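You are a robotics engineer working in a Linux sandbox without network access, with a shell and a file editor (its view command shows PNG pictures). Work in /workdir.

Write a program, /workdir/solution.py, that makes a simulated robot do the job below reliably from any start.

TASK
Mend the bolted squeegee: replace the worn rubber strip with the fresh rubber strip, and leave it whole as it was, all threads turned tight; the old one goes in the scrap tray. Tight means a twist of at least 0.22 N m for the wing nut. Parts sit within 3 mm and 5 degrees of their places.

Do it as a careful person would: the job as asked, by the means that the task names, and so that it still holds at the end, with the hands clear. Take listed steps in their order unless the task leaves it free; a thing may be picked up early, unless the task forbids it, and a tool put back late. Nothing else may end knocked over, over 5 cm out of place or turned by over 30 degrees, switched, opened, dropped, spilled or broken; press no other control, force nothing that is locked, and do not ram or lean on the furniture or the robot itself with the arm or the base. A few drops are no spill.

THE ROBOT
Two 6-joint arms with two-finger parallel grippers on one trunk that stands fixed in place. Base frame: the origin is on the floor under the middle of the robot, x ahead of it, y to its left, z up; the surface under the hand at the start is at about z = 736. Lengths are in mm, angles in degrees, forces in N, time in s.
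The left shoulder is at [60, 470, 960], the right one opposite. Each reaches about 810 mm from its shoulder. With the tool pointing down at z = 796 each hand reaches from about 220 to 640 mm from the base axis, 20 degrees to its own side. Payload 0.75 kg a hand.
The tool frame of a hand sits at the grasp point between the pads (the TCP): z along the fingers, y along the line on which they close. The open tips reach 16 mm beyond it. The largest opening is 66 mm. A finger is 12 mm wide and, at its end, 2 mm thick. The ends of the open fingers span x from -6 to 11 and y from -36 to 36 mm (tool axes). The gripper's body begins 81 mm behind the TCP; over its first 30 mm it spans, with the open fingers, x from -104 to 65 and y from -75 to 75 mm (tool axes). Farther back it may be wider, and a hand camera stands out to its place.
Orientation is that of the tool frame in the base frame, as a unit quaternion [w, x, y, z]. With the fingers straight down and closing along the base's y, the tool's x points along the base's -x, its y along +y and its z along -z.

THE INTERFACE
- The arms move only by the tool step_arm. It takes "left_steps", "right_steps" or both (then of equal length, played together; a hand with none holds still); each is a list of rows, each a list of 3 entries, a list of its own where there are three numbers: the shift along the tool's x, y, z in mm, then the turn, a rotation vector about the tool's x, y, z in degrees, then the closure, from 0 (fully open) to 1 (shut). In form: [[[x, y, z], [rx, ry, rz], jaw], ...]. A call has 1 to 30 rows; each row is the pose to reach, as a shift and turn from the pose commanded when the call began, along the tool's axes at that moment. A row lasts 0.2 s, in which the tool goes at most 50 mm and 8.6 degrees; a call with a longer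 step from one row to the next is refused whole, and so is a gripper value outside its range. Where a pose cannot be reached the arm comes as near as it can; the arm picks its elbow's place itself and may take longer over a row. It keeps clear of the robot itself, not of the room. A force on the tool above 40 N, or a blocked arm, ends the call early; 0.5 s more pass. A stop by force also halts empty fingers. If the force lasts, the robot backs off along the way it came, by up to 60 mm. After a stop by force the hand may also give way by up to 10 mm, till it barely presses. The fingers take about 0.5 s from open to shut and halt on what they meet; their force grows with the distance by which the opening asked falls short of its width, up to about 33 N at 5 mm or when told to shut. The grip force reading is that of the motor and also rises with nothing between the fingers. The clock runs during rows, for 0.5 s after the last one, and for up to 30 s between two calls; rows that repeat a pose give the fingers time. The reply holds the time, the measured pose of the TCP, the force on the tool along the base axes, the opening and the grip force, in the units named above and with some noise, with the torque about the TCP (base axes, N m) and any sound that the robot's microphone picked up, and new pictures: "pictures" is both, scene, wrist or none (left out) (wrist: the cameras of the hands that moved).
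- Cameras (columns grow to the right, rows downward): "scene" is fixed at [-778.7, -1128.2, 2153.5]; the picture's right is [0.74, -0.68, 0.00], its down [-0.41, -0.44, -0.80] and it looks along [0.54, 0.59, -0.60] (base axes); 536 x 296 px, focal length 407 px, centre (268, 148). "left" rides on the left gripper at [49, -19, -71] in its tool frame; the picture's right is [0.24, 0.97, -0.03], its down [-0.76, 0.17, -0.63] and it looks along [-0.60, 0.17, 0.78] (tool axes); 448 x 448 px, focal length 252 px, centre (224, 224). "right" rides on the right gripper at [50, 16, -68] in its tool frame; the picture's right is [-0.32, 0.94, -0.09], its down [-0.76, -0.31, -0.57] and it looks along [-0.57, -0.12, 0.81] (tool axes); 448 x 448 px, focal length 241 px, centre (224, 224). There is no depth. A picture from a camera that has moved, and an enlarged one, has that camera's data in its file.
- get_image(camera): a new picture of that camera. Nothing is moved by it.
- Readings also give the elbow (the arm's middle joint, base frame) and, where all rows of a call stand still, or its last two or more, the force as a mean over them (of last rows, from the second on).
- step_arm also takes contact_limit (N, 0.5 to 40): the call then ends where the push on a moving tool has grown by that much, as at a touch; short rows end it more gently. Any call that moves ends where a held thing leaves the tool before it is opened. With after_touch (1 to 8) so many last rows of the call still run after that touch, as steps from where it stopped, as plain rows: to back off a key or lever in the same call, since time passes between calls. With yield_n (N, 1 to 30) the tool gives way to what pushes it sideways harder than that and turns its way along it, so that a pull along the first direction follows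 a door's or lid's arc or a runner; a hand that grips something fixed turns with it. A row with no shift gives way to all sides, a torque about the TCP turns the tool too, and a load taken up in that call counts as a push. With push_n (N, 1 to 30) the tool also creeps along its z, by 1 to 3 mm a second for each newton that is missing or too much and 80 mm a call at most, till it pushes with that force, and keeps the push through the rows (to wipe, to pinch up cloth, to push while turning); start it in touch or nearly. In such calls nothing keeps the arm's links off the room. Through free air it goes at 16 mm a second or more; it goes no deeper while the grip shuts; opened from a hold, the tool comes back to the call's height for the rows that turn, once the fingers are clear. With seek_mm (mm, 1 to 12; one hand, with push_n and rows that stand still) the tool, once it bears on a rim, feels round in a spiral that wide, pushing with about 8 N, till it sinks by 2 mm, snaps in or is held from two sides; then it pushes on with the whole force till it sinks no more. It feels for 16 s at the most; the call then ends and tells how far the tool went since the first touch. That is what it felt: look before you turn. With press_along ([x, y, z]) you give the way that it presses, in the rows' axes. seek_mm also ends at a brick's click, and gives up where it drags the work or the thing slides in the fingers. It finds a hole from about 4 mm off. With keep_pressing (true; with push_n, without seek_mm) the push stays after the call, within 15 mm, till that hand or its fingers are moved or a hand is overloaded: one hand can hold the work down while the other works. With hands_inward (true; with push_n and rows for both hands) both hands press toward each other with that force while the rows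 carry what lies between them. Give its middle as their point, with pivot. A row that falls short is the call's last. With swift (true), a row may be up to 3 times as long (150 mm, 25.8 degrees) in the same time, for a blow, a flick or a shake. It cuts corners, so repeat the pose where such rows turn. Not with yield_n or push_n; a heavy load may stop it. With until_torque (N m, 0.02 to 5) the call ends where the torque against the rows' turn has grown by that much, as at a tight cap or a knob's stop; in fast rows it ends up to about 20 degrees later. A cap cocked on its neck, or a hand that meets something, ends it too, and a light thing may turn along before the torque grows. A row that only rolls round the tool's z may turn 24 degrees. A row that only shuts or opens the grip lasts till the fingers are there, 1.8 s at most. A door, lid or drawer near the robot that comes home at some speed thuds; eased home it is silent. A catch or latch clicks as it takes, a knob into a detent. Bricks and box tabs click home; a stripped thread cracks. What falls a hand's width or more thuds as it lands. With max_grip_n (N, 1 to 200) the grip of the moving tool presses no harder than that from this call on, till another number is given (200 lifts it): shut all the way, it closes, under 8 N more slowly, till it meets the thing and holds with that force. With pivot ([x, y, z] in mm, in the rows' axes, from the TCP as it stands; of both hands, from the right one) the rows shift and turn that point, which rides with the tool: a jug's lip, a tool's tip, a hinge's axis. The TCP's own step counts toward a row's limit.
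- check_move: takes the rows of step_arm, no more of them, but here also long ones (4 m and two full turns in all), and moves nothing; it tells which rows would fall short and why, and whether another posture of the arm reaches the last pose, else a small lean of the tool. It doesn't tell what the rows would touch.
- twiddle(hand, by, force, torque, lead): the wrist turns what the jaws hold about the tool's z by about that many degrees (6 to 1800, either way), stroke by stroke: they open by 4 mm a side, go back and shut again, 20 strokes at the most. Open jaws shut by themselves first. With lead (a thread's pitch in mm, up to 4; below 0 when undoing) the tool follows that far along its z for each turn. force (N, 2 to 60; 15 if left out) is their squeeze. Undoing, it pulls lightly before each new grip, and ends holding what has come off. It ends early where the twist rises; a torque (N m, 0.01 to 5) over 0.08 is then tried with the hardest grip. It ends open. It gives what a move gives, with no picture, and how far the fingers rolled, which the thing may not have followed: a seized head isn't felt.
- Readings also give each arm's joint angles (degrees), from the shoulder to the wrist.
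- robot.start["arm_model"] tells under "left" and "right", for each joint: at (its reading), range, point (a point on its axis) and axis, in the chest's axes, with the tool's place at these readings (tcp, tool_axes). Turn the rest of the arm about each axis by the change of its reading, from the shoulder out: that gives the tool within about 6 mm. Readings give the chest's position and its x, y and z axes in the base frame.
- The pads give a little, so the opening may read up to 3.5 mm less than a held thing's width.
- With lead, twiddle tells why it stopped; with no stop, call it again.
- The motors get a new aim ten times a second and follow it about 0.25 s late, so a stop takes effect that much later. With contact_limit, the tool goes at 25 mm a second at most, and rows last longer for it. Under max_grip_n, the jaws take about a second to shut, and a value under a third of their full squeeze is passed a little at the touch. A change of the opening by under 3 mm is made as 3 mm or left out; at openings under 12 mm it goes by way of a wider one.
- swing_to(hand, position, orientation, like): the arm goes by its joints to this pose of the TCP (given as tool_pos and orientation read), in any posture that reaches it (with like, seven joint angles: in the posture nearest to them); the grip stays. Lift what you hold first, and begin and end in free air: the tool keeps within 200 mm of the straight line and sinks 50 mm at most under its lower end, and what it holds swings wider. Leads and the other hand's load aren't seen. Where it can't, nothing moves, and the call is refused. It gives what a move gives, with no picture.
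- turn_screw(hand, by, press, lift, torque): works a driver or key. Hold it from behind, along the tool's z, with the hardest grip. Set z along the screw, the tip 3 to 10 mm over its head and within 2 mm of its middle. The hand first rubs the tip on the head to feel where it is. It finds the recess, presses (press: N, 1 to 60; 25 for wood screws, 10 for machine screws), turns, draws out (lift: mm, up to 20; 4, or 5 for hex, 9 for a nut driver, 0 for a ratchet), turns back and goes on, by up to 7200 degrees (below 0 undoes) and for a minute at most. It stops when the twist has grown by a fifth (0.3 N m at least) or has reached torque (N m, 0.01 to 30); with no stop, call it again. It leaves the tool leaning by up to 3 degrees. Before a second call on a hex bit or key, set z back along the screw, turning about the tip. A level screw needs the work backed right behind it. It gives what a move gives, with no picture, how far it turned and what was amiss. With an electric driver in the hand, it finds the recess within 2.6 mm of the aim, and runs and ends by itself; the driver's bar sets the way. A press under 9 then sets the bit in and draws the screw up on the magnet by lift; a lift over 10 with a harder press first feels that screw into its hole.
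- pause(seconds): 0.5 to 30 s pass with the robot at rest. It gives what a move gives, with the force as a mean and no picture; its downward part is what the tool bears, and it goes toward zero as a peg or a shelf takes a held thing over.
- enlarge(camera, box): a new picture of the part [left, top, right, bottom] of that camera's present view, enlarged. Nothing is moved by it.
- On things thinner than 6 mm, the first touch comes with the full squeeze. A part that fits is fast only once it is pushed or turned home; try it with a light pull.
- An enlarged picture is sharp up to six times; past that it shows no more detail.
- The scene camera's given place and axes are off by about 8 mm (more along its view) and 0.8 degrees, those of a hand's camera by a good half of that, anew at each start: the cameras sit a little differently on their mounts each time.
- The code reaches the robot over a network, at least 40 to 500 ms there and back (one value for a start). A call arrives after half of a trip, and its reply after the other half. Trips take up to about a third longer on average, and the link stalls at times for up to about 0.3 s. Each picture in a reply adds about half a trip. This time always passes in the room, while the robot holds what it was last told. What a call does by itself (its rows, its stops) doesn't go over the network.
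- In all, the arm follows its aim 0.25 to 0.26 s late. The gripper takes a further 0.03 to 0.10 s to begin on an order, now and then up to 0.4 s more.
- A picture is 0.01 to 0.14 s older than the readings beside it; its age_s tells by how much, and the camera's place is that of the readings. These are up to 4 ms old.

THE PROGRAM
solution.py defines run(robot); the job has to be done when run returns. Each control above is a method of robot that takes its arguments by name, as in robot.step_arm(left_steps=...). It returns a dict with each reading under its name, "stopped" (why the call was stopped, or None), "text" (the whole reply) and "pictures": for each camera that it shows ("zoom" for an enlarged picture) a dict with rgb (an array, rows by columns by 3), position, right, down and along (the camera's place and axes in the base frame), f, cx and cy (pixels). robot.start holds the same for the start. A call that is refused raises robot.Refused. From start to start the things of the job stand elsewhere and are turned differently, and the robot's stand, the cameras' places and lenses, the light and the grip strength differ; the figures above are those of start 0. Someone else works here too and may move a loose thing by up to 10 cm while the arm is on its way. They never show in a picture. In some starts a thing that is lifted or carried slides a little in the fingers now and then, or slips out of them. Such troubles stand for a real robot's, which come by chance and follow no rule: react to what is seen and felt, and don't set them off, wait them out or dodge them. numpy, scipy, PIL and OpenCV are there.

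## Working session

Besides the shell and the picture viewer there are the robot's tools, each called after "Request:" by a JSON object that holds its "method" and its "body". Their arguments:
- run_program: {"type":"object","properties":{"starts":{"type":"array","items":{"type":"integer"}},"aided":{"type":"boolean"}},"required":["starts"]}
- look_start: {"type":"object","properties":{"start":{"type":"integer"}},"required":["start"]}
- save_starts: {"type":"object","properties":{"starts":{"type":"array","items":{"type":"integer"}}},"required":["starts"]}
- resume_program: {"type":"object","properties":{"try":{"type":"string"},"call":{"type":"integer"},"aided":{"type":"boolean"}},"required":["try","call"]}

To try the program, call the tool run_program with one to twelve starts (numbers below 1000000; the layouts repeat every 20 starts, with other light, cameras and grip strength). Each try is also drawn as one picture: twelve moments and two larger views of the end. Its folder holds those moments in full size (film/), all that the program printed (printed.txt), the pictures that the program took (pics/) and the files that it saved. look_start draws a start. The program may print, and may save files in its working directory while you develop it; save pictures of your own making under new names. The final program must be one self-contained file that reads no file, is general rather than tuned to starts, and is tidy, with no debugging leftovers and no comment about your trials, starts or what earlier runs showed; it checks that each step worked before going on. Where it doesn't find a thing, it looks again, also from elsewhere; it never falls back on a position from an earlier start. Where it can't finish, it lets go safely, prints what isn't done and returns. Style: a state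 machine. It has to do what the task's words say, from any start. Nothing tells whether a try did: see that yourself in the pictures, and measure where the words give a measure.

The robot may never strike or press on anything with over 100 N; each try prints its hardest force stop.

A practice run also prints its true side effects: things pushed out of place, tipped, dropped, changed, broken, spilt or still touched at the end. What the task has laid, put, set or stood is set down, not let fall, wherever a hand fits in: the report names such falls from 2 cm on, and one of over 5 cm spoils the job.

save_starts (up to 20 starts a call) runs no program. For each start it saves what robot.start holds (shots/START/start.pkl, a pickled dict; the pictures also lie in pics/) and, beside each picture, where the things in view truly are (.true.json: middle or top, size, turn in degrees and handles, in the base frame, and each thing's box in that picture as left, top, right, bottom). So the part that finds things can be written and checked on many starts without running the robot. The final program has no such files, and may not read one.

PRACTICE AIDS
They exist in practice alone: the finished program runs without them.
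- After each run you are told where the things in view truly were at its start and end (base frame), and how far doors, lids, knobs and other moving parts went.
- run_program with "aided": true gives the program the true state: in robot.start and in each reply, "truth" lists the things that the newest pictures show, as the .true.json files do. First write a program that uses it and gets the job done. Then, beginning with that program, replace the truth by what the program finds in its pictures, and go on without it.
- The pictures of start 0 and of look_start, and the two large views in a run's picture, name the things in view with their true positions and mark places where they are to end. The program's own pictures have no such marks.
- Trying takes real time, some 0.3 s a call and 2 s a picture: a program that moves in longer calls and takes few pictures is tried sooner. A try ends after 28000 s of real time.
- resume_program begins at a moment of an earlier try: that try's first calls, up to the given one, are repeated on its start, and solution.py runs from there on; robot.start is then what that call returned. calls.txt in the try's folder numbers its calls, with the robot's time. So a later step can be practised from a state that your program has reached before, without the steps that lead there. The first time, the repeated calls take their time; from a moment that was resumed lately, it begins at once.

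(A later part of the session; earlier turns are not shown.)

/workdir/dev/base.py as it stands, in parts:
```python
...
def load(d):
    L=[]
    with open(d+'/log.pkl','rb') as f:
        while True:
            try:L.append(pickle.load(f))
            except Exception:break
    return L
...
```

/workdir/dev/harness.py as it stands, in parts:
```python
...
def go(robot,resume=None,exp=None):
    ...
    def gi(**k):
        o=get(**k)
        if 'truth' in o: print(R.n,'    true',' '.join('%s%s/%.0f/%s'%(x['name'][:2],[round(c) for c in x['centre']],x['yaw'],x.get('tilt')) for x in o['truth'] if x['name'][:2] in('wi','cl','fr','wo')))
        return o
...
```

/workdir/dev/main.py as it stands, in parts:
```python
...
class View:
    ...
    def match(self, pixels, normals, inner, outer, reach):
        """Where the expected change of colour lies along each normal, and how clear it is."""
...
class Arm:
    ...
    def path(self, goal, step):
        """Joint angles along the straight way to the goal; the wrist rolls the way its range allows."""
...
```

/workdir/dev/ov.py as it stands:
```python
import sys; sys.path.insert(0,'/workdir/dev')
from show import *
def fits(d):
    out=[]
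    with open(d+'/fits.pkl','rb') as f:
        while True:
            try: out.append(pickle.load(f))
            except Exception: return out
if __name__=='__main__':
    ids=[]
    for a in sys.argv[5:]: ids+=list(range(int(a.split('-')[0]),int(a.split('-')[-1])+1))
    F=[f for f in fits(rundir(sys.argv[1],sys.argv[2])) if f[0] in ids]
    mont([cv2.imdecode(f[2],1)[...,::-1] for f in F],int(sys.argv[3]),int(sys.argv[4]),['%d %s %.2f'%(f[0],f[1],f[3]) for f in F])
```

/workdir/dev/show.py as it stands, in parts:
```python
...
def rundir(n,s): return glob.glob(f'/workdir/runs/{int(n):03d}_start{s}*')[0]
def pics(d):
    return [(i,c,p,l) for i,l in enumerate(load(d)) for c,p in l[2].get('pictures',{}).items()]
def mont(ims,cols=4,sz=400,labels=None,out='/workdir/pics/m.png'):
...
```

Request:
{"method": "run_program", "body": {"starts": [0,14,13,6], "aided": true}}

```text
start 0: the program ran to its end; ended at 1676 s after 1140 calls; force stops 0; side effects: none; picture: runs/021_start0/film.png
truly, at the start (base frame, mm): bolted squeegee middle [403.0, 166.0, 756.0], turned -98.0 degrees; fresh rubber strip middle [338.0, 451.0, 758.0], turned -96.0 degrees; clamp bar middle [373.0, 170.0, 761.0], turned -97.0 degrees; wing nut middle [382.0, 241.0, 776.0], turned -98.0 degrees; wing nut middle [373.0, 170.0, 777.0], turned -23.0 degrees; wing nut middle [364.0, 100.0, 777.0], turned -13.0 degrees; worn rubber strip middle [361.0, 172.0, 753.0], turned -97.0 degrees; scrap top [362.0, -98.0, 740.0], turned -108.0 degrees; scrap tray middle [362.0, -98.0, 750.0], turned -108.0 degrees; squeegee parts board middle [445.0, 440.0, 746.0], turned -96.0 degrees; leaflet middle [701.0, 69.0, 869.0], turned -96.0 degrees
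truly, at the end (base frame, mm): bolted squeegee middle [339.0, 213.0, 756.0], turned -15.0 degrees; fresh rubber strip middle [327.0, 172.0, 753.0], turned -15.0 degrees; clamp bar middle [331.0, 183.0, 761.0], turned -15.0 degrees; wing nut middle [262.0, 203.0, 776.0], turned -12.0 degrees; wing nut middle [331.0, 184.0, 776.0], turned 154.0 degrees; wing nut middle [399.0, 165.0, 776.0], turned -166.0 degrees; worn rubber strip middle [358.0, -102.0, 744.0], turned 72.0 degrees; squeegee parts board middle [445.0, 440.0, 746.0], turned -96.0 degrees; scrap tray middle [361.0, -94.0, 750.0], turned -108.0 degrees
221 unscrew: the wing nut is not where it was; 624 screw_on: left hand out of reach, approached as far as ; 798 screw_on: left hand out of reach, approached as far as ; 964 fit_on: the wing nut does not go onto the studs; 988 screw_on: left hand out of reach, approached as far as ; 1110 screw_on: the wing nut is not where it was; Done: the fresh strip is clamped, the wing nuts are tight an

start 14: the program ran to its end; ended at 1028 s after 602 calls; force stops 0; side effects: none; picture: runs/021_start14/film.png
truly, at the start (base frame, mm): bolted squeegee middle [352.0, 179.0, 751.0], turned -82.0 degrees; fresh rubber strip middle [237.0, 462.0, 753.0], turned -84.0 degrees; clamp bar middle [324.0, 175.0, 755.0], turned -82.0 degrees; wing nut middle [315.0, 240.0, 771.0], turned -87.0 degrees; wing nut middle [324.0, 175.0, 769.0], turned 62.0 degrees; wing nut middle [334.0, 110.0, 769.0], turned -82.0 degrees; worn rubber strip middle [313.0, 174.0, 747.0], turned -82.0 degrees; scrap top [352.0, -89.0, 736.0], turned -89.0 degrees; scrap tray middle [352.0, -89.0, 746.0], turned -89.0 degrees; squeegee parts board middle [335.0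, 472.0, 741.0], turned -84.0 degrees; leaflet middle [643.0, 261.0, 865.0], turned -84.0 degrees
truly, at the end (base frame, mm): bolted squeegee middle [332.0, 180.0, 751.0], turned -56.0 degrees; fresh rubber strip middle [237.0, 462.0, 753.0], turned -84.0 degrees; clamp bar middle [308.0, 470.0, 753.0], turned -84.0 degrees; wing nut middle [396.0, 478.0, 752.0], turned -85.0 degrees; worn rubber strip middle [300.0, 158.0, 747.0], turned -56.0 degrees; scrap top [352.0, -89.0, 736.0], turned -89.0 degrees; squeegee parts board middle [335.0, 472.0, 741.0], turned -84.0 degrees; leaflet middle [643.0, 261.0, 865.0], turned -84.0 degrees; scrap tray middle [352.0, -89.0, 746.0], turned -89.0 degrees
355 unscrew: the wing nut is not where it was; 367 unscrew: left hand out of reach, approached as far as ; 451 park: the parts board is not where it was; 483 pick: the squeegee came along with the worn strip; 511 pick: the squeegee came along with the worn strip; 540 pick: the squeegee came along with the worn strip; 568 pick: the squeegee came along with the worn strip; 597 pick: the squeegee came along with the worn strip; Not done: the wing nut is not fast in its place.

start 13: the program ran to its end; ended at 1599 s after 997 calls; force stops 0; side effects: none; picture: runs/021_start13/film.png
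truly, at the start (base frame, mm): bolted squeegee middle [456.0, 86.0, 760.0], turned -68.0 degrees; fresh rubber strip middle [415.0, 407.0, 762.0], turned -86.0 degrees; clamp bar middle [427.0, 74.0, 765.0], turned -68.0 degrees; wing nut middle [400.0, 142.0, 781.0], turned -72.0 degrees; wing nut middle [427.0, 74.0, 781.0], turned 22.0 degrees; wing nut middle [454.0, 7.0, 781.0], turned -145.0 degrees; worn rubber strip middle [415.0, 70.0, 757.0], turned -68.0 degrees; scrap top [528.0, -178.0, 743.0], turned -95.0 degrees; scrap tray middle [528.0, -178.0, 754.0], turned -95.0 degrees; squeegee parts board middle [524.0, 413.0, 750.0], turned -86.0 degrees
truly, at the end (base frame, mm): bolted squeegee middle [414.0, 114.0, 760.0], turned -70.0 degrees; fresh rubber strip middle [373.0, 100.0, 756.0], turned -70.0 degrees; clamp bar middle [385.0, 103.0, 765.0], turned -70.0 degrees; wing nut middle [384.0, 104.0, 780.0], turned 34.0 degrees; wing nut middle [409.0, 35.0, 780.0], turned 42.0 degrees; worn rubber strip middle [532.0, -185.0, 748.0], turned 85.0 degrees; scrap top [536.0, -175.0, 743.0], turned -95.0 degrees; squeegee parts board middle [524.0, 413.0, 750.0], turned -86.0 degrees; scrap tray middle [536.0, -175.0, 754.0], turned -95.0 degrees
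535 screw_on: left hand out of reach, approached as far as ; 642 pick: left hand out of reach, approached as far as ; 655 pick: left hand out of reach, approached as far as ; 698 fit_on: the wing nut does not go onto the studs; 732 screw_on: left hand out of reach, approached as far as ; 812 screw_on: the wing nut is not where it was; 888 screw_on: left hand out of reach, approached as far as ; 992 screw_on: the wing nut is not where it was; Not done: the wing nut is not fast in its place.

start 6: the program ran to its end; ended at 1112 s after 635 calls; force stops 0; side effects: none; picture: runs/021_start6/film.png
truly, at the start (base frame, mm): bolted squeegee middle [411.0, 94.0, 750.0], turned -143.0 degrees; fresh rubber strip middle [405.0, 332.0, 752.0], turned -93.0 degrees; clamp bar middle [394.0, 116.0, 755.0], turned -143.0 degrees; wing nut middle [446.0, 155.0, 770.0], turned 104.0 degrees; wing nut middle [394.0, 116.0, 769.0], turned -64.0 degrees; wing nut middle [342.0, 77.0, 768.0], turned -143.0 degrees; worn rubber strip middle [387.0, 125.0, 747.0], turned -143.0 degrees; scrap top [443.0, -277.0, 735.0], turned -105.0 degrees; scrap tray middle [443.0, -277.0, 746.0], turned -105.0 degrees; squeegee parts board middle [502.0, 327.0, 741.0], turned -93.0 degrees
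truly, at the end (base frame, mm): bolted squeegee middle [427.0, 92.0, 750.0], turned -133.0 degrees; fresh rubber strip middle [405.0, 332.0, 752.0], turned -93.0 degrees; clamp bar middle [475.0, 327.0, 753.0], turned -93.0 degrees; worn rubber strip middle [399.0, 119.0, 747.0], turned -133.0 degrees; scrap top [443.0, -277.0, 735.0], turned -105.0 degrees; scrap tray middle [443.0, -277.0, 746.0], turned -105.0 degrees; squeegee parts board middle [502.0, 327.0, 741.0], turned -93.0 degrees
428 pick: the squeegee came along with the worn strip; 457 pick: the squeegee came along with the worn strip; 486 pick: the squeegee came along with the worn strip; 514 pick: the squeegee came along with the worn strip; 543 pick: the squeegee came along with the worn strip; 572 pick: the squeegee came along with the worn strip; 600 pick: the squeegee came along with the worn strip; 629 pick: the squeegee came along with the worn strip; Not done: the wing nut is not fast in its place.
```

```bash
cd /workdir && cat > dev/lg.py <<'E'
import sys,glob,re
d=glob.glob(f'/workdir/runs/{int(sys.argv[1]):03d}_start{sys.argv[2]}')[0];a,b=map(int,sys.argv[3].split('-'));keep=sys.argv[4].split(',') if len(sys.argv)>4 else []
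for l in open(d+'/out.txt'):
    m=re.match(r'(\d+) ',l)
    if m and a<=int(m.group(1))<=b:
        if '  true' in l:
            t=[x for x in re.findall(r'\w\w\[.*?\]/\S+',l) if x[:2] in keep]
            if t: print('     ',*t)
        else: print(re.sub(r' +',' ',l.rstrip())[:230])
E
sed -i "s/in('wi','cl','fr','wo')/in('wi','cl','fr','wo','bo')/" dev/harness.py
python3 dev/lg.py 21 0 596-790 | grep -v "grip\|squeegee\|settle" | cut -c1-200 | head -120
```

```text
604 SEE wing nut 0.80 FAIL [313.7 149.7 778.9] h -104.7 d [ 0. -0. 0.1 0.6 0.2 0.3] loc [-0. 0.4 21.4]
604 SEE wing nut 0.82 [313.7 150. 778.7] h -103.9 d [0. 0.2 0. 1.4 0.5 1.1] loc [-0.2 0.5 21.4]
615 l move [314.2 149.4 790.8] err [ 0.6 -0.1 0.7 0.1 -0.1 0.3] q5 124
616 press 5 [313.6 149.7 790.1]
618 roll 264 q5 -139 tw -0.03 0.17 [312.1 152.2 786.9] 31.4
619 press 0 [312. 152.2 786.9]
621 l move [312.4 152.5 816.9] err [-0.1 0.9 -1.2 0.2 0. 0. ] q5 -139
622 SEE wing nut 0.87 [312.8 151.6 769.8] h 171.8 d [ 0.1 0.3 -0.8 0. 0. -9.8] loc [ 0.3 71. 35.8]
622 === STATE screw_on wing nut
624 !!! SETBACK screw_on left hand out of reach, approached as far as the arm can: row 6 (row 6: joint 6 at its end (1 is at the shoulder); short by 2.0 mm and 10.0 degrees)
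624 === STATE recover wing nut
626 r move [ 300. -423. 983.7] err [-0.2 -0.1 0.4 0. -0. -0.2] q5 11
628 l move [313.3 148.7 833.7] err [-0.1 0.2 -0.3 0.1 0.1 -0. ] q5 -174
628 === STATE screw_on wing nut
630 l move [312.8 151.6 821.9] err [ 0.1 -0.8 1.7 -0.3 -0.1 -0.2] q5 117
631 SEE wing nut 0.82 [311.5 151.5 769.2] h -7.8 d [ 0.1 0.1 -0.1 -0. 0. 20.2] loc [ 0. 71. 35.8]
632 l move [311.5 151.5 811.3] err [ 0.6 -0.4 0.8 -0.1 -0. -0. ] q5 117
633 l move [311.5 151.5 791.3] err [ 0.5 -0.2 0.3 -0.2 -0. 0.2] q5 117
634 SEE wing nut 0.81 [311.3 152.3 768.2] h 172.7 d [ 0.4 -0.4 0.2 -0. 0. 20.9] loc [-0.4 70.8 36. ]
635 roll 74 q5 43 tw 0.08 0.16 [310.6 152.3 789.1] 46.6
637 roll 106 q5 -63 tw 0.03 0.23 [311.4 154.2 787.7] 31.4
639 roll -180 q5 115 tw -0.09 -0.18 [310.5 154.3 787.6] 46.6
640 SEE wing nut 0.89 [310.2 153.1 768.3] h -113.6 d [ 0.6 -0.5 0.3 -0.1 0. -5.4] loc [-0.6 70.6 36.3]
645 roll 178 q5 -63 tw -0.01 0.08 [311. 153.5 789.4] 33.3
647 roll -180 q5 116 tw 0.04 -0.10 [310.3 153.5 789.4] 46.2
648 SEE wing nut 0.89 [310.1 153.1 767.9] h -111.7 d [ 0.3 -0.5 -0.5 -0. -0. 1.9] loc [-0.5 70.9 35.8]
651 roll 180 q5 -62 tw 0.12 0.24 [310.4 153.3 789.2] 33.3
653 roll -180 q5 115 tw 0.08 -0.14 [310.2 153.3 789.2] 46.2
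654 SEE wing nut 0.90 [310.1 153.3 767.5] h 68.7 d [ 0.3 -0.4 -0.3 -0. 0. 20.4] loc [-0.5 70.9 35.5]
655 roll -3 q5 119 tw 0.04 -0.04 [310.3 153.5 789.2] 46.2
658 roll 183 q5 -62 tw -0.03 0.18 [310.5 154. 789.3] 33.3
660 roll -180 q5 116 tw 0.06 -0.21 [310.3 153.4 789.3] 46.2
661 SEE wing nut 0.90 [309.8 153.4 767.1] h -113.0 d [ 0.1 -0.6 -0.7 -0. -0. 18.4] loc [-0.6 71.1 34.8]
663 roll 180 q5 -63 tw -0.03 0.09 [310.5 153.9 789.3] 33.3
665 roll -180 q5 116 tw 0.02 -0.14 [310.3 153.9 789.5] 46.2
666 SEE wing nut 0.91 [309.6 153.8 766.6] h -112.3 d [ 0.1 -0.4 -0.8 -0. -0. 0.8] loc [-0.5 71. 34. ]
669 roll 180 q5 -62 tw 0.08 0.25 [310.3 153.7 789.3] 33.3
671 roll -179 q5 115 tw 0.02 -0.12 [310.1 153.5 789.1] 46.2
672 SEE wing nut 0.87 [309.9 153.6 766.1] h -111.3 d [ 0.3 -0.5 -0.4 -0. 0. 1.1] loc [-0.6 70.9 33.5]
673 roll -3 q5 119 tw 0.01 -0.02 [310.1 152.5 789. ] 46.2
676 roll 183 q5 -63 tw -0.03 0.09 [311.1 154.4 788.8] 33.3
678 roll -180 q5 116 tw -0.11 -0.18 [309.9 153.5 789. ] 46.2
679 SEE wing nut 0.86 [310.3 153.3 765.7] h 66.5 d [ 0.2 -0.6 -0.4 -0. 0. 17.6] loc [-0.6 71. 33.1]
681 roll 180 q5 -63 tw -0.06 0.12 [310.5 153.7 788.8] 33.3
683 roll -180 q5 116 tw 0.03 -0.10 [310.4 154.2 788.8] 46.2
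684 SEE wing nut 0.88 [309.8 153.3 765.1] h 67.3 d [-0.1 -0.2 -0.7 0. 0. 0.7] loc [-0.2 71.2 32.4]
688 roll 179 q5 -62 tw 0.16 0.22 [310.6 153.4 787. ] 33.3
690 roll -180 q5 116 tw 0.02 -0.16 [310.3 153.7 787.4] 46.2
691 SEE wing nut 0.89 [310.1 153. 764.5] h 68.5 d [-0.1 -0.3 -0.6 -0. -0. 1.2] loc [-0.2 71.3 31.8]
693 roll 180 q5 -63 tw -0.02 0.08 [310.4 153.7 787.5] 33.3
695 roll -180 q5 116 tw -0.05 -0.22 [310.1 152.8 787.7] 46.2
696 SEE wing nut 0.90 [309.7 153.4 764.1] h 68.7 d [-0.1 -0.5 -0.5 -0. -0. 0.8] loc [-0.5 71.3 31.3]
698 roll 180 q5 -62 tw -0.05 0.18 [310.7 153.9 787.7] 33.3
700 roll -179 q5 115 tw 0.01 -0.14 [310.5 152.4 787.9] 46.2
701 SEE wing nut 0.87 [309.9 153.4 763. ] h 70.1 d [-0.1 -0.6 -0.8 0. -0. 1.2] loc [-0.5 71.3 30.5]
702 roll 85 q5 31 tw 0.04 0.12 [310.9 152.3 788.4] 46.2
706 press 14.0 [311.8 152.9 786. ]
707 roll 18 q5 13 tw -0.04 0.21 [311.6 152.6 785.5] 12.9
708 roll 18 q5 -5 tw 0.01 0.15 [311.2 152.4 785.3] 12.9
709 roll 18 q5 -23 tw -0.04 0.14 [310.8 152.4 785.3] 12.9
710 roll 18 q5 -41 tw -0.03 0.11 [310.5 152.4 785.3] 12.9
711 roll 18 q5 -59 tw 0.02 0.21 [310.2 152.6 785.2] 12.9
712 roll 18 q5 -77 tw 0.06 0.17 [309.9 152.8 785. ] 12.9
713 roll 18 q5 -95 tw 0.04 0.20 [309.7 153.1 784.7] 12.9
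714 roll 18 q5 -113 tw 0.05 0.21 [309.5 153.2 784.7] 12.9
715 roll 18 q5 -131 tw 0.10 0.17 [309.5 153.5 784.6] 12.9
716 press 0 [309.3 153.5 784.7]
719 roll -248 q5 116 tw 0.03 -0.14 [310. 154. 784.7] 47.0
720 SEE wing nut 0.89 [309.8 153.5 762.9] h 91.4 d [-0.1 -0.4 -0.4 -0. -0. 1.2] loc [-0.4 71.3 30. ]
721 roll 64 q5 53 tw 0.07 0.22 [310. 153.9 784.7] 47.0
724 press 14.0 [312. 153.5 785.6]
725 roll 18 q5 34 tw 0.00 0.07 [311.7 153.2 785.3] 12.9
726 roll 18 q5 17 tw 0.12 0.17 [311.5 152.9 785.3] 12.9
727 roll 18 q5 -1 tw 0.06 0.19 [311.1 152.7 785.2] 12.9
728 roll 18 q5 -20 tw -0.03 0.07 [310.6 152.6 785. ] 12.9
729 roll 18 q5 -37 tw 0.08 0.20 [310.1 152.5 785. ] 12.9
730 roll 18 q5 -55 tw 0.10 0.20 [309.7 152.5 784.8] 12.9
731 roll 18 q5 -73 tw 0.10 0.16 [309.4 153.1 784.3] 12.9
732 roll 18 q5 -91 tw 0.05 0.22 [309.1 153.7 783.4] 12.9
733 roll 18 q5 -109 tw 0.10 0.20 [309. 154.1 783. ] 12.9
734 press 0 [309. 153.9 783. ]
737 roll -225 q5 115 tw -0.11 -0.24 [308.9 154.3 783.2] 47.0
738 SEE wing nut 0.87 [309.4 154. 762.5] h 129.8 d [-0. -0.4 -0.5 -0. -0. -1.5] loc [-0.4 71.2 29.6]
739 roll 25 q5 92 tw 0.11 0.15 [309.4 154.5 783.2] 47.0
745 press 14.0 [310.9 155.8 784.9]
746 roll 18 q5 74 tw 0.03 0.27 [310.7 155.9 783.3] 12.9
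747 roll 18 q5 56 tw 0.14 0.31 [310. 156.1 782.3] 12.9
748 roll 18 q5 38 tw 0.26 0.39 [309.8 156.2 782. ] 13.3
749 roll 8 q5 31 tw 0.50 0.51 [309.7 156.1 782. ] 13.3
750 press 0 [309.7 156. 782.1]
752 roll -85 q5 115 tw -0.05 -0.25 [310.2 155.5 782.1] 46.2
753 SEE wing nut 0.90 [307.8 157.1 762.1] h -77.2 d [-0. -0.5 -0.3 -0. 0. -5.9] loc [-0.5 71.2 29.3]
753 === STATE pick wing nut
754 l move [310.2 155.5 833.7] err [-0.1 -0.1 -0.1 -0.1 -0. -0.1] q5 115
755 l move [514.2 438.4 833.7] err [ 0.1 -0. 1.9 -0.1 -0.2 -0.2] q5 -3
756 l move [514.2 438.4 796.1] err [ 0.1 -0.2 0.9 0. -0.2 0.1] q5 -4
757 SEE wing nut 0.90 [514.5 438.3 744. ] h 174.3 d [ 0.3 -0.1 -0. -0. 0. 20. ]
759 l move [514.5 438.3 786.1] err [ 0.9 -1.3 2.1 0.2 -0.3 1.1] q5 175
760 l move [514.5 438.3 766.1] err [ 0.8 -0.7 0.6 0.5 -0.4 0.6] q5 175
761 SEE wing nut 0.85 [514.7 437.1 744.6] h 174.1 d [ 0.2 -1.2 0.6 -0. -0. -0.2]
765 l move [514.4 436.9 790.8] err [-0.9 -0.1 -0.5 0.1 0.2 0. ] q5 175
766 SEE wing nut 0.89 [515.8 436.4 770.1] h 174.0 d [ 0.2 -0.8 0. 0.4 -0.5 -0.1] loc [ 0.4 0.2 21.2]
766 === STATE fit_on wing nut
767 l move [515.3 437. 833.7] err [ 0.2 0.1 -0.2 0. 0.2 0. ] q5 175
769 l move [378.8 168.4 833.7] err [ 1. 0.2 1.2 -0.2 -0.3 -0.1] q5 101
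770 l move [378.8 168.4 808.8] err [ 0.2 -0.6 0.8 -0.1 -0.2 0. ] q5 101
771 SEE wing nut 0.77 FAIL [377.7 169. 786.9] h 59.2 d [-0. -0.1 0.1 -0.2 -0. 0. ] loc [ 0.4 0.2 21.2]
771 SEE wing nut 0.77 [377.7 169. 786.9] h 59.0 d [-0.1 -0.2 0.1 -0.8 0. -0.1] loc [ 0.6 0.2 21.2]
773 l move [378.8 168.7 799.7] err [-0. -0.4 0.7 -0.1 0. -0.1] q5 102
782 SEE wing nut 0.77 FAIL [378.3 169. 778.3] h 60.0 d [ 0. -0.1 0.2 0.4 -0.2 0.1] loc [ 0.6 0.2 21.2]
782 SEE wing nut 0.80 [378.3 169.1 778.3] h 60.2 d [-0. 0. 0.1 0.6 0.2 0.4] loc [ 0.6 0.2 21. ]
785 SEE wing nut 0.80 FAIL [377.9 169.4 778.6] h 60.1 d [ 0. -0.1 0.1 0.1 -0.3 0.2] loc [ 0.6 0.2 21. ]
785 SEE wing nut 0.80 [377.9 169.3 778.8] h 60.0 d [ 0. -0.2 0.2 0. -0.2 0.1] loc [ 0.8 0.1 20.8]
789 l move [378.7 169.8 788.9] err [ 0.1 -0.2 -1.2 -0.1 -0.2 -0.1] q5 101
790 press 5 [378.6 170. 790.1]
```

```bash
cd /workdir && cat > dev/spins.py <<'E'
import sys,glob,re
for d in sorted(glob.glob(f'/workdir/runs/{int(sys.argv[1]):03d}_start*')):
    last=None;out=[]
    for l in open(d+'/out.txt'):
        m=re.match(r'(\d+) +SEE squeegee \S+ +\[(.*?)\] h (\S+)',l)
        if m:
            p=[float(x) for x in m.group(2).split()];h=float(m.group(3))
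            if last and (abs((h-last[1]+180)%360-180)>5 or abs(p[0]-last[0][0])+abs(p[1]-last[0][1])>16) and int(m.group(1))>40: out.append('%s:%.0f/%.0f,%.0f'%(m.group(1),(h-last[1]+180)%360-180,p[0]-last[0][0],p[1]-last[0][1]))
            last=p,h
    print(d.split('_')[-1],*out)
E
python3 dev/spins.py 21; python3 dev/lg.py 21 0 170-230 | cut -c1-160
```

```text
start0 228:107/0,-1 893:-11/-0,-2 1116:4/-35,19
start13 47:0/-27,35
start14 362:21/-23,-8
start6 284:8/-6,7
170 l move [375.9 170.5 833.7] err [ 0.5 -1. 0.1 -0. -0.2 -0.1] q5 -145
171 l move [375.9 170.5 815.2] err [ 0. -1. -0.1 0.1 -0.1 -0.2] q5 -145
172 SEE squeegee 0.89 [377.4 170.2 733.8] h -6.7 d [ 1.3 -0.3 0.2 -0.3 -0.1 0. ]
172 SEE wing nut 0.68 [377.4 169.6 763.1] h 67.8 d [ 0.1 -0.8 -0.1 -0. -0. -5.5] loc [ 0.2 -0.8 29.3]
173 l move [377.4 169.6 805.2] err [-0.1 -0.4 0.6 -0.1 -0.3 -0.2] q5 -145
174 l move [377.4 169.6 785.2] err [-0.5 -0. 1.4 -0.1 -0.2 -0.2] q5 -145
175 SEE squeegee 0.80 [377. 170.7 733.4] h -6.7 d [-0.4 1.3 -0.4 -0.1 -0. 0. ]
175 SEE wing nut 0.64 [377. 169.6 763.2] h 67.9 d [ 0. -1.2 0.5 0.1 -0. 0.1] loc [ 0.1 -1.2 29.8]
180 l settle 5 [ 0.3 0.5 0.1 0. -0.5 -0. ]
181 roll 15 q5 -160 tw -0.07 0.10 [377.6 169. 785.2] 47.4
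182 l settle 1 [-0.4 0.5 0.6 -0.2 -0.8 0.2]
183 l grip 0 12.9
184 press 14.0 [375.8 170.1 784.5]
185 roll -100 q5 -62 tw -0.05 -0.19 [375.3 169.5 784.1] 12.9
186 press 0 [375.2 169.6 784.2]
187 l grip 47 47.0
188 roll 83 q5 -145 tw -0.04 0.09 [375.1 169.2 784.2] 47.0
189 SEE squeegee 0.80 [374.8 170.4 733.3] h -6.1 d [-2.2 0.9 -0.1 -0.1 -0. 0.6]
189 SEE wing nut 0.85 [375. 170.5 763.5] h 165.1 d [ 0.2 -0. 0.4 -0. -0. -3.4] loc [ 0.2 0. 30.2]
190 l settle 1 [-0.2 -0.7 0.3 -0.4 -0.6 0. ]
191 roll 9 q5 -153 tw 0.05 0.15 [375.3 171.2 785.3] 47.0
192 l grip 0 33.3
194 roll -188 q5 34 tw -0.04 -0.15 [375.3 170.6 785.6] 33.3
195 l grip 47 46.2
196 roll 179 q5 -144 tw -0.04 0.15 [375.8 170.3 785.5] 46.2
197 SEE squeegee 0.75 [374.7 170. 733.1] h -5.8 d [-0.4 -0.4 -0.2 -0.1 -0.1 0.4]
197 SEE wing nut 0.80 [375. 170.1 763.9] h 172.6 d [ 0.3 0. 0.6 -0. -0. 7.1] loc [ 0.3 0.1 30.9]
198 l grip 0 33.3
199 roll -180 q5 34 tw -0.13 -0.18 [374.7 169.9 786. ] 33.3
200 l grip 47 46.2
201 roll 180 q5 -144 tw -0.00 0.17 [374.3 170.5 786.2] 46.2
202 SEE squeegee 0.77 [374.6 169.3 733.4] h -5.5 d [-0.4 -0.8 0.3 -0.2 -0. 0.2]
202 SEE wing nut 0.84 [375. 169.3 764.9] h 171.8 d [ 0.4 -0.1 0.7 -0. -0. -1. ] loc [ 0.4 -0.1 31.5]
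203 l settle 1 [-0.4 -0. 1.1 0.1 -0.6 -0. ]
204 l grip 0 33.3
205 roll -179 q5 34 tw -0.06 -0.23 [375.4 169.3 786.1] 33.3
206 l grip 47 46.2
207 roll 179 q5 -144 tw -0.01 0.11 [374.7 168.7 786.1] 46.2
208 SEE squeegee 0.80 [374.9 168.8 733.2] h -5.5 d [-0. -0.4 -0.1 -0.2 -0. -0. ]
208 SEE wing nut 0.83 [375.3 168.8 765.2] h 170.5 d [ 0.4 -0.1 0.4 0. 0. -1.3] loc [ 0.4 -0.1 31.9]
209 roll 4 q5 -148 tw 0.07 0.04 [374.6 168.8 786.1] 46.2
210 l grip 0 33.3
212 roll -184 q5 34 tw -0.00 -0.21 [375.8 169.1 786.3] 33.3
213 l grip 47 46.2
214 roll 180 q5 -144 tw -0.02 0.11 [375.3 169.4 786.3] 46.2
215 SEE squeegee 0.83 [374.8 168.9 733.3] h -5.4 d [-0.6 0.2 0. -0.2 -0. 0.1]
215 SEE wing nut 0.83 [375. 168.7 765.7] h 173.6 d [ 0.3 -0.3 0.5 0. -0. 2.9] loc [ 0.3 -0.3 32.4]
216 l grip 0 33.3
217 roll -180 q5 35 tw 0.02 -0.06 [375.7 169.4 786.3] 31.8
218 l grip 47 47.0
219 roll 180 q5 -144 tw -0.01 0.13 [375.7 169.6 786.3] 47.0
220 SEE squeegee 0.02 FAIL [375.7 168.4 733.1] h -4.9 d [ 0.6 -0.2 -0.2 0. 0. 0.5]
221 SEE squeegee 0.01 FAIL [376.5 168.6 733.1] h -3.7 d [ 1.4 -0. -0.2 0. -0. 1.7]
221 !!! SETBACK unscrew the wing nut is not where it was
221 === STATE recover wing nut
222 r grip 66 65.9
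223 r move [ 300. -423. 983.7] err [ 0.6 0.2 0.5 0. -0. -0. ] q5 11
224 l grip 47 47.0
225 l move [375.7 169.6 833.7] err [ 0.7 -0.2 0.2 0. 0.2 -0. ] q5 -144
227 l move [375.1 168.6 973.7] err [-0.6 -0.5 1.3 0. -0. 0.2] q5 36
228 SEE squeegee 0.97 [375.2 168.3 735.3] h 101.4 d [-0. -0. 1.5 0.8 0.4 1.4]
228 SEE squeegee 0.97 [375.2 168.4 735.2] h 101.4 d [-0. 0.1 -0.1 0.3 0.1 0. ]
229 l move [375.5 167.7 827.5] err [ 0.4 -1.3 -0.5 0.1 -0.2 -0.2] q5 42
230 SEE squeegee 0.94 [374.1 168.4 734.6] h 101.4 d [-1.1 0. -0.6 0.2 0.1 -0. ]
230 SEE wing nut 0.85 [374.8 169.3 766.9] h -7.7 d [ 0.7 1. -0.1 -0. 0. -8. ] loc [ 0.8 -0.8 32.3]
230 === STATE unscrew wing nut
```

```bash
cd /workdir && cat > dev/raw.py <<'E'
import sys; sys.path.insert(0,'/workdir/dev')
from show import *
L=load(rundir(sys.argv[1],sys.argv[2]));a,b=map(int,sys.argv[3].split('-'));h=sys.argv[4] if len(sys.argv)>4 else 'left'
for i in range(a,b+1):
    n,kw,o,t=L[i]
    if 't' in o: print(i,n[:5],o['t'],o[h+'_tool_pos'],'F',o[h+'_ft_force'],'T',o[h+'_wrist_torque'],'gap',o[h+'_finger_gap'],o[h+'_finger_force'],'q5',o[h+'_joint angles'][-1],o['stopped'] or '',{k:v for k,v in o.items() if not k.startswith(('left_','right_','chest')) and k not in('t','text','truth','pictures','stopped')} or '')
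E
python3 dev/raw.py 21 0 209-219; python3 dev/lg.py 21 0 208-221 wi,cl | grep "^   "; python3 dev/show.py 21 0 3 560 208 215 220; python3 dev/lg.py 21 14 338-356 wi,bo| cut -c1-160;  python3 dev/lg.py 21 6 275-285 wi,bo| cut -c1-160
```

```text
209 step_ 316.3 [371.5, 165.6, 787.2] F [-0.6, 1.7, -1.6] T [-0.19, -0.22, 0.08] gap 46.2 0.1 q5 -148.4  {"left joints allow a turn about the tool's z of": [20.0, -320.0]}
210 step_ 317.7 [371.5, 165.7, 787.2] F [0.0, -0.2, -0.2] T [-0.03, -0.01, -0.03] gap 33.3 32.9 q5 -148.6  {"left joints allow a turn about the tool's z of": [20.0, -320.0]}
211 step_ 319.2 [372.0, 165.1, 787.2] F [-0.2, -1.6, -0.1] T [-0.11, -0.2, 0.02] gap 33.3 32.6 q5 -57.5  {"left joints allow a turn about the tool's z of": [110.0, -230.0]}
212 step_ 320.7 [372.7, 165.9, 787.4] F [-2.1, 1.8, 1.2] T [-0.46, -0.19, 0.01] gap 33.3 33.5 q5 34.1  {"left joints allow a turn about the tool's z of": [210.0, -140.0]}
213 step_ 322.2 [372.7, 165.9, 787.4] F [5.5, -4.7, -0.7] T [0.22, 0.23, -0.02] gap 46.2 0.0 q5 34.8  {"left joints allow a turn about the tool's z of": [210.0, -140.0]}
214 step_ 324.5 [372.2, 166.2, 787.4] F [-0.5, -0.8, -1.1] T [0.01, -0.05, -0.02] gap 46.2 0.0 q5 -144.1  {"left joints allow a turn about the tool's z of": [30.0, -320.0]}
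216 step_ 326.6 [372.4, 166.0, 787.5] F [-0.7, 0.5, 0.0] T [-0.18, -0.13, 0.06] gap 33.3 32.9 q5 -144.6  {"left joints allow a turn about the tool's z of": [30.0, -320.0]}
217 step_ 328.9 [372.6, 166.2, 787.4] F [1.1, -1.7, -0.9] T [-0.05, 0.07, 0.02] gap 31.8 28.6 q5 34.9  {"left joints allow a turn about the tool's z of": [210.0, -140.0]}
218 step_ 330.4 [372.6, 166.2, 787.4] F [0.2, 0.1, -1.6] T [-0.12, -0.08, 0.03] gap 47.0 0.2 q5 34.9  {"left joints allow a turn about the tool's z of": [210.0, -140.0]}
219 step_ 332.7 [372.6, 166.4, 787.4] F [0.6, -1.1, -1.1] T [0.06, -0.07, -0.01] gap 47.0 0.0 q5 -144.0  {"left joints allow a turn about the tool's z of": [30.0, -320.0]}
      cl[372, 165, 761]/-96/0 wi[372, 166, 779]/-100/0 wi[365, 95, 777]/-11/0
      cl[371, 165, 761]/-96/0 wi[372, 165, 780]/83/0 wi[365, 94, 777]/-11/0
      cl[373, 165, 761]/11/0 wi[372, 165, 780]/-98/0
338 roll 4 q5 -117 tw -0.00 0.06 [342.8 105. 780.3] 43.7
339 l grip 0 30.6
341 roll -184 q5 66 tw -0.03 -0.13 [343.1 105.2 780.4] 30.6
342 l grip 44 43.7
343 roll 180 q5 -113 tw -0.01 0.11 [343.2 105.3 780.4] 43.7
      wi[389, 556, 752]/-84/0 wi[341, 104, 772]/100/0
344 SEE squeegee 0.85 [330.7 169.8 730.6] h 11.0 d [ 0.3 0.2 0.2 -0.1 0. 0. ]
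344 SEE wing nut 0.81 [343.4 104.9 760.1] h -170.7 d [ 0.1 -0.5 0.3 0. 0. 3.1] loc [ 0. -66.2 29.3]
345 l grip 0 30.6
346 roll -180 q5 66 tw -0.10 -0.20 [343.1 105.1 780.5] 30.6
347 l grip 44 43.7
348 roll 180 q5 -112 tw 0.02 0.22 [343.1 105.3 780.4] 43.7
      wi[389, 556, 752]/-84/0 wi[341, 104, 773]/-81/0
349 SEE squeegee 0.84 [330.6 169.7 730.6] h 11.2 d [-0.3 0.4 0. -0.2 0. 0.2]
349 SEE wing nut 0.82 [343.4 104.8 760.4] h -171.3 d [ 0. -0.6 0.3 0. 0. -0.8] loc [ -0.1 -66.2 29.6]
350 l grip 0 30.6
351 roll -180 q5 66 tw -0.02 -0.13 [342.8 105. 780.5] 30.1
352 l grip 44 44.2
353 roll 180 q5 -112 tw 0.05 0.18 [342.8 105.1 780.5] 44.2
      wi[389, 556, 752]/-84/0 wi[342, 104, 773]/98/0
354 SEE squeegee 0.05 FAIL [328.7 171. 730.6] h 9.9 d [-1.9 1.9 -0.1 -0. -0. -1.3]
355 SEE squeegee 0.05 FAIL [328.8 170.3 730.6] h 10.2 d [-1.8 1.2 0. -0. -0. -1. ]
355 !!! SETBACK unscrew the wing nut is not where it was
355 === STATE recover wing nut
356 r grip 66 66.0
275 l grip 44 43.7
276 roll 29 q5 -25 tw 0.03 0.16 [346.1 76.6 775. ] 43.7
      wi[353, 79, 768]/-63/0
277 SEE squeegee 0.89 [398.9 115.6 728.2] h -55.9 d [-1.7 0.8 0.2 -0. -0.1 0.3]
277 SEE wing nut 0.76 [345. 78.7 754.8] h 27.3 d [ 0.1 -0.3 0.1 0. -0. 3.1] loc [ 0.3 -65.2 26.7]
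278 l settle 1 [ 0.7 -0.7 1.4 -0.6 -0.3 0.2]
279 roll -102 q5 77 tw -0.03 -0.07 [344. 78.6 774.9] 43.7
280 l grip 0 30.4
281 roll -78 q5 154 tw -0.07 -0.16 [343.6 78.8 775.2] 30.4
282 l grip 44 43.4
283 roll 180 q5 -24 tw -0.04 0.14 [344.5 79.2 775.1] 43.4
      wi[352, 80, 768]/14/0
284 SEE squeegee 0.88 [392.6 122.8 727.8] h -48.2 d [-6.4 7.6 -0.4 -0.1 -0.1 7.7]
284 SEE wing nut 0.84 [343.9 79.1 754.7] h 104.3 d [-0. -0.3 0.1 -0. -0. 9.2] loc [ 0.2 -65.3 26.9]
285 l grip 0 30.4
```

View /workdir/pics/m.png

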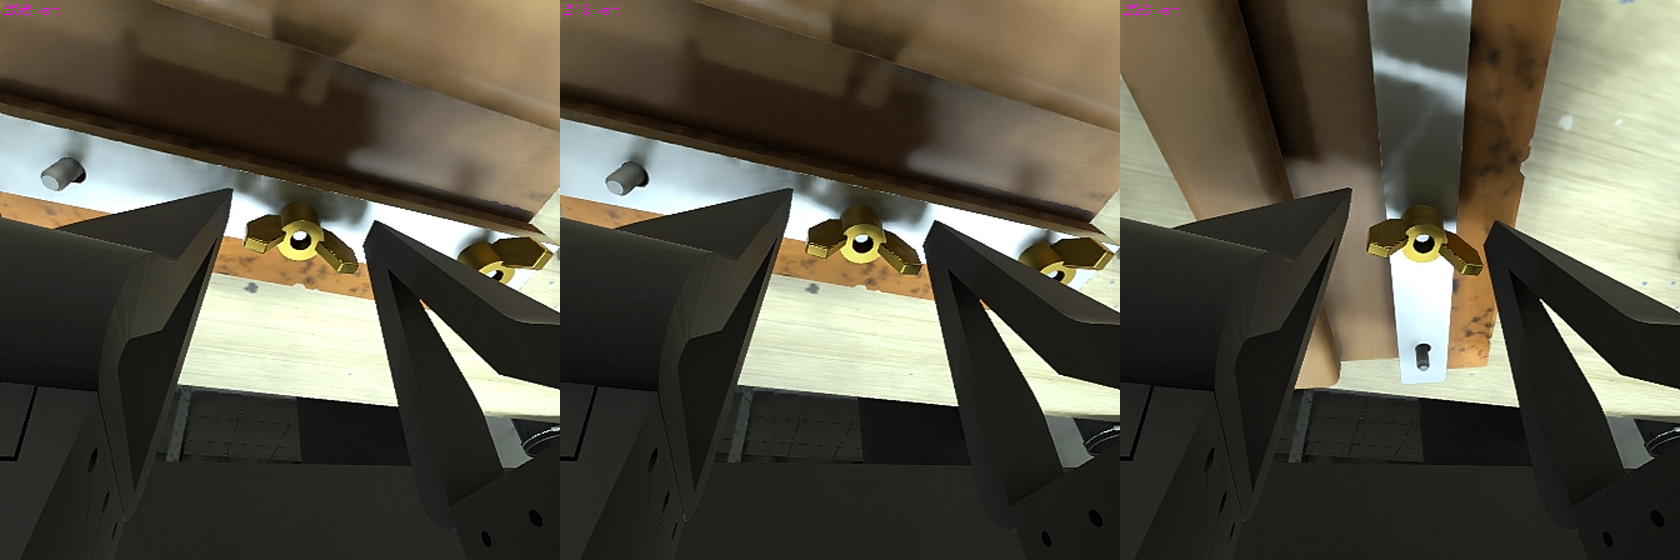

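```bash
cd /workdir && python3 dev/lg.py 21 14 446-484 wo| cut -c1-160;  python3 dev/lg.py 21 6 412-428 wo| cut -c1-160; python3 dev/ov.py 21 14 3 500 450 451 479 && cp pics/m.png pics/m1.png; python3 dev/ov.py 21 6 3 500 424 453 482;  python3 -c "
import cv2,numpy as np
cv2.imwrite('pics/m.png',np.vstack([cv2.imread('pics/m1.png')[:500],cv2.imread('pics/m.png')[:500]]))"
```

```text
      wo[297, 153, 747]/-56/0
446 SEE squeegee 0.87 [308.1 160.9 730.5] h 33.6 d [ 0.7 0.1 0.3 0. -0.1 0.1]
      wo[297, 153, 747]/-56/0
447 SEE clamp bar 0.93 [292.5 151.5 774.4] h 33.9 d [ 0.5 -0.3 -0.1 -0.1 0.2 0.4] loc [ 4.1 0.2 17.5]
447 === STATE park clamp bar
448 l move [294.8 147.9 830.4] err [ 0.8 -0.1 1.8 -0.2 -0.2 0.1] q5 2
449 l move [303.6 465.8 827.3] err [ 0.5 0.9 0.4 -0.1 -0.3 -0. ] q5 -78
      wo[297, 153, 747]/-56/0
450 SEE parts board 0.47 FAIL [334.9 472.9 732.1] h 5.4 d [ 3.6 0. 0.6 0.1 -0.4 -0.4]
451 SEE parts board 0.45 FAIL [330.7 472. 730.8] h 5.7 d [-0.6 -0.8 -0.7 -0. 0.1 -0.1]
451 !!! SETBACK park the parts board is not where it was
451 === STATE recover clamp bar
452 r grip 66 66.0
453 r move [ 300. -423.1 980.4] err [ 0.7 0. 0.1 -0. -0. -0. ] q5 11
454 l move [303.1 464.9 830.4] err [ 0.5 0.3 0.8 -0.1 -0.3 -0. ] q5 -77
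455 l move [331.3 472.8 970.4] err [-0.3 -0.2 1.6 -0.1 -0.1 -0.1] q5 4
      wo[297, 153, 747]/-56/0
456 SEE parts board 0.84 [335.5 473.4 732.1] h 5.7 d [-0.2 0.4 1.4 0. 0.2 -0.2]
456 SEE parts board 0.85 [335.3 473.4 732.1] h 5.7 d [-0.1 -0. 0. 0. 0. -0. ]
456 === STATE park clamp bar
457 l move [307.6 466.4 827.9] err [-0.2 -0.5 0.7 -0. -0.1 -0.1] q5 -78
      wo[297, 153, 747]/-56/0
458 SEE parts board 0.66 [336.7 473.2 731.8] h 5.6 d [ 1.4 -0.2 -0.3 0.2 -0.1 -0.1]
458 SEE clamp bar 0.93 [307.5 470.7 809.5] h 5.8 d [ 0.1 -0.5 -0.2 0. 0.4 -0. ] loc [ 3.7 0.2 17.7]
459 l move [308.8 466.7 777.8] err [-0.2 -0.9 0.2 -0.2 -0.1 0. ] q5 -78
460 l move [308.8 466.7 767.3] err [-0. 0.1 0.6 -0.2 -0.1 -0. ] q5 -77
461 l grip 33 32.2
462 l move [308.5 466.6 796.3] err [ 0.2 0.1 0.5 0.1 -0.2 -0.1] q5 -78
      wo[297, 153, 747]/-56/0
463 SEE clamp bar 0.94 [309. 471. 748.9] h 5.7 d [ 0.3 0.6 -0.2 0.1 0. 0.1]
463 === STATE pick worn strip
464 l move [308.3 466.4 830.4] err [ 0.3 0.5 0.5 -0.2 -0.1 -0. ] q5 -78
465 l move [294.3 161.3 830.4] err [ 0.8 0.2 0.8 -0.2 -0.2 -0.3] q5 2
466 l move [294.3 161.3 790.1] err [ 0.5 0.2 0.1 -0.3 -0.1 0.2] q5 1
      wo[297, 153, 747]/-56/0
467 SEE squeegee 0.87 [307.8 160.8 730.3] h 33.6 d [-0.3 -0.1 -0.2 0. -0.2 0. ]
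468 l move [293.9 161.3 779.9] err [ 0.1 0. 0.2 -0.1 0.1 -0. ] q5 1
469 l move [293.9 161.3 759.9] err [-0.1 -0.1 0.7 -0.1 0. -0. ] q5 1
      wo[297, 153, 747]/-56/0
470 SEE squeegee 0.85 [307.9 160.8 730.5] h 33.6 d [ 0.1 -0. 0.1 0.2 -0.2 -0. ]
471 l grip 0 44.4
478 l move [294.1 161.4 799.2] err [ 1. -0.6 2.3 -0.3 -0.4 0.4] q5 1
479 l move [264.1 141.5 799.2] err [ 1.3 -2. 3.9 -0.5 -0.3 0.1] q5 7
      wo[265, 135, 780]/-56/2
480 SEE squeegee 0.06 FAIL [307. 160.3 730.2] h 33.1 d [-0.9 -0.5 -0.3 0. -0. -0.5]
481 l move [294.1 161.4 799.2] err [ 1.2 -1. 2.3 -0.5 -0.3 -0. ] q5 2
483 l move [294.1 161.4 759.2] err [ 0.4 -0.5 0. -0.1 0. 0.3] q5 1
483 !!! SETBACK pick the squeegee came along with the worn strip
483 === STATE recover worn strip
484 r grip 66 66.0
      wo[389, 130, 747]/-131/0
412 SEE squeegee 0.82 [390.3 122.6 728.7] h -41.9 d [-0.2 0.2 -0.2 0. -0.3 0. ]
413 l move [387.3 136. 778.2] err [-1. 0.5 -0.7 -0.1 -0.1 0.1] q5 -90
414 l move [387.3 136. 758.2] err [ 0.1 -0.5 -0.2 -0.1 0. 0.1] q5 -90
      wo[389, 130, 747]/-131/0
415 SEE squeegee 0.74 [389.9 122.7 728.3] h -41.9 d [-0.4 0.1 -0.4 0.1 -0.1 -0. ]
416 l grip 0 44.2
423 l move [387.1 136.5 798.2] err [-0. 0.4 2.3 -0.3 -0.2 0.3] q5 -90
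424 l move [360.5 160.4 798.2] err [ 1.4 -0.8 4. -0.6 -0.4 0.1] q5 -90
      wo[360, 155, 779]/-132/3
425 SEE squeegee 0.08 FAIL [391.1 125.4 728.2] h -41.2 d [ 1.3 2.7 -0.2 0. -0. 0.7]
426 l move [387.1 136.5 798.2] err [ 1.4 -0.4 2.9 -0.3 -0.2 0. ] q5 -90
428 l move [387.1 136.5 758.2] err [-0.4 0.8 -0.2 -0.1 -0. 0.3] q5 -90
428 !!! SETBACK pick the squeegee came along with the worn strip
428 === STATE recover worn stripTraceback (most recent call last):
  File "/workdir/dev/ov.py", line 13, in <module>
    mont([cv2.imdecode(f[2],1)[...,::-1] for f in F],int(sys.argv[3]),int(sys.argv[4]),['%d %s %.2f'%(f[0],f[1],f[3]) for f in F])
    ~~~~^^^^^^^^^^^^^^^^^^^^^^^^^^^^^^^^^^^^^^^^^^^^^^^^^^^^^^^^^^^^^^^^^^^^^^^^^^^^^^^^^^^^^^^^^^^^^^^^^^^^^^^^^^^^^^^^^^^^^^^^^^
  File "/workdir/dev/show.py", line 15, in mont
    cv2.imwrite(out,W[...,::-1])
    ~~~~~~~~~~~^^^^^^^^^^^^^^^^^
cv2.error: OpenCV(4.12.0) /io/opencv/modules/imgcodecs/src/loadsave.cpp:1146: error: (-215:Assertion failed) !_img.empty() in function 'imwrite'
```

View /workdir/pics/m.png

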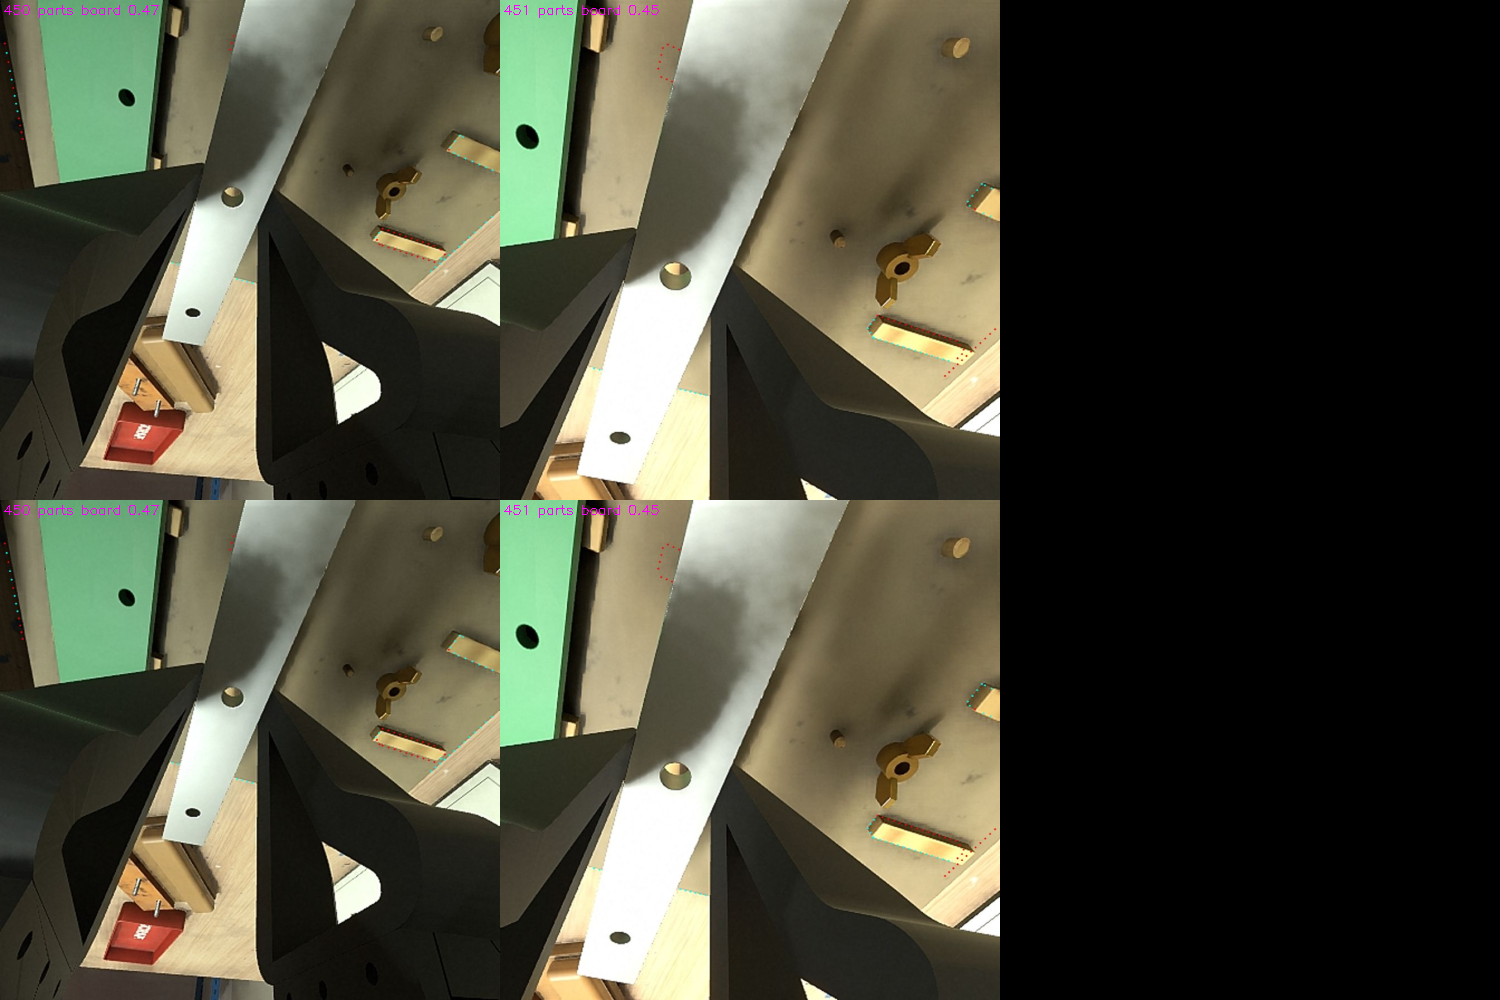

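```bash
cd /workdir && cat > dev/mm.py <<'E'
# mm.py cols size run:start:ids[o] ...   (o = overlay)
import sys; sys.path.insert(0,'/workdir/dev')
from ov import *
ims=[];lab=[]
for a in sys.argv[3:]:
    r,s,ids=a.split(':');o=ids.endswith('o');ids=ids.rstrip('o')
    ids=[i for x in ids.split(',') for i in range(int(x.split('-')[0]),int(x.split('-')[-1])+1)];d=rundir(r,s)
    if o:
        for f in fits(d):
            if f[0] in ids: ims.append(cv2.imdecode(f[2],1)[...,::-1]);lab.append('s%s %d %s %.2f'%(s,f[0],f[1],f[3]))
    else:
        for x in pics(d):
            if x[0] in ids: ims.append(x[2]['rgb']);lab.append(f's{s} {x[0]}')
mont(ims,int(sys.argv[1]),int(sys.argv[2]),lab)
E
python3 dev/mm.py 3 500 21:14:470,480 21:6:425; python3 - <<'E'
import sys; sys.path.insert(0,'/workdir/dev')
from show import *
for s,ids in((14,(480,508,537)),(6,(425,454,483))):
    L=load(rundir(21,s))
    for i in ids: print(s,i,[(x['name'][:2],x['centre'],x['tilt'],x['foot_top_z']) for x in L[i][2].get('truth',[]) if x['name'][:2] in('bo','wo')])
E
```

```text
14 480 [('bo', [297.0, 156.0, 772.0], 11, [745.0, 799.0]), ('wo', [265.0, 135.0, 780.0], 2, [771.0, 789.0])]
14 508 [('bo', [298.0, 156.0, 774.0], 10, [748.0, 800.0]), ('wo', [267.0, 135.0, 782.0], 1, [774.0, 790.0])]
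14 537 [('bo', [299.0, 159.0, 773.0], 11, [745.0, 801.0]), ('wo', [268.0, 138.0, 781.0], 3, [772.0, 791.0])]
6 425 [('bo', [388.0, 130.0, 769.0], 12, [741.0, 796.0]), ('wo', [360.0, 155.0, 779.0], 3, [770.0, 788.0])]
6 454 [('bo', [388.0, 129.0, 770.0], 11, [743.0, 797.0]), ('wo', [360.0, 154.0, 779.0], 2, [771.0, 788.0])]
6 483 [('bo', [389.0, 130.0, 770.0], 12, [743.0, 797.0]), ('wo', [362.0, 155.0, 779.0], 3, [771.0, 788.0])]
```

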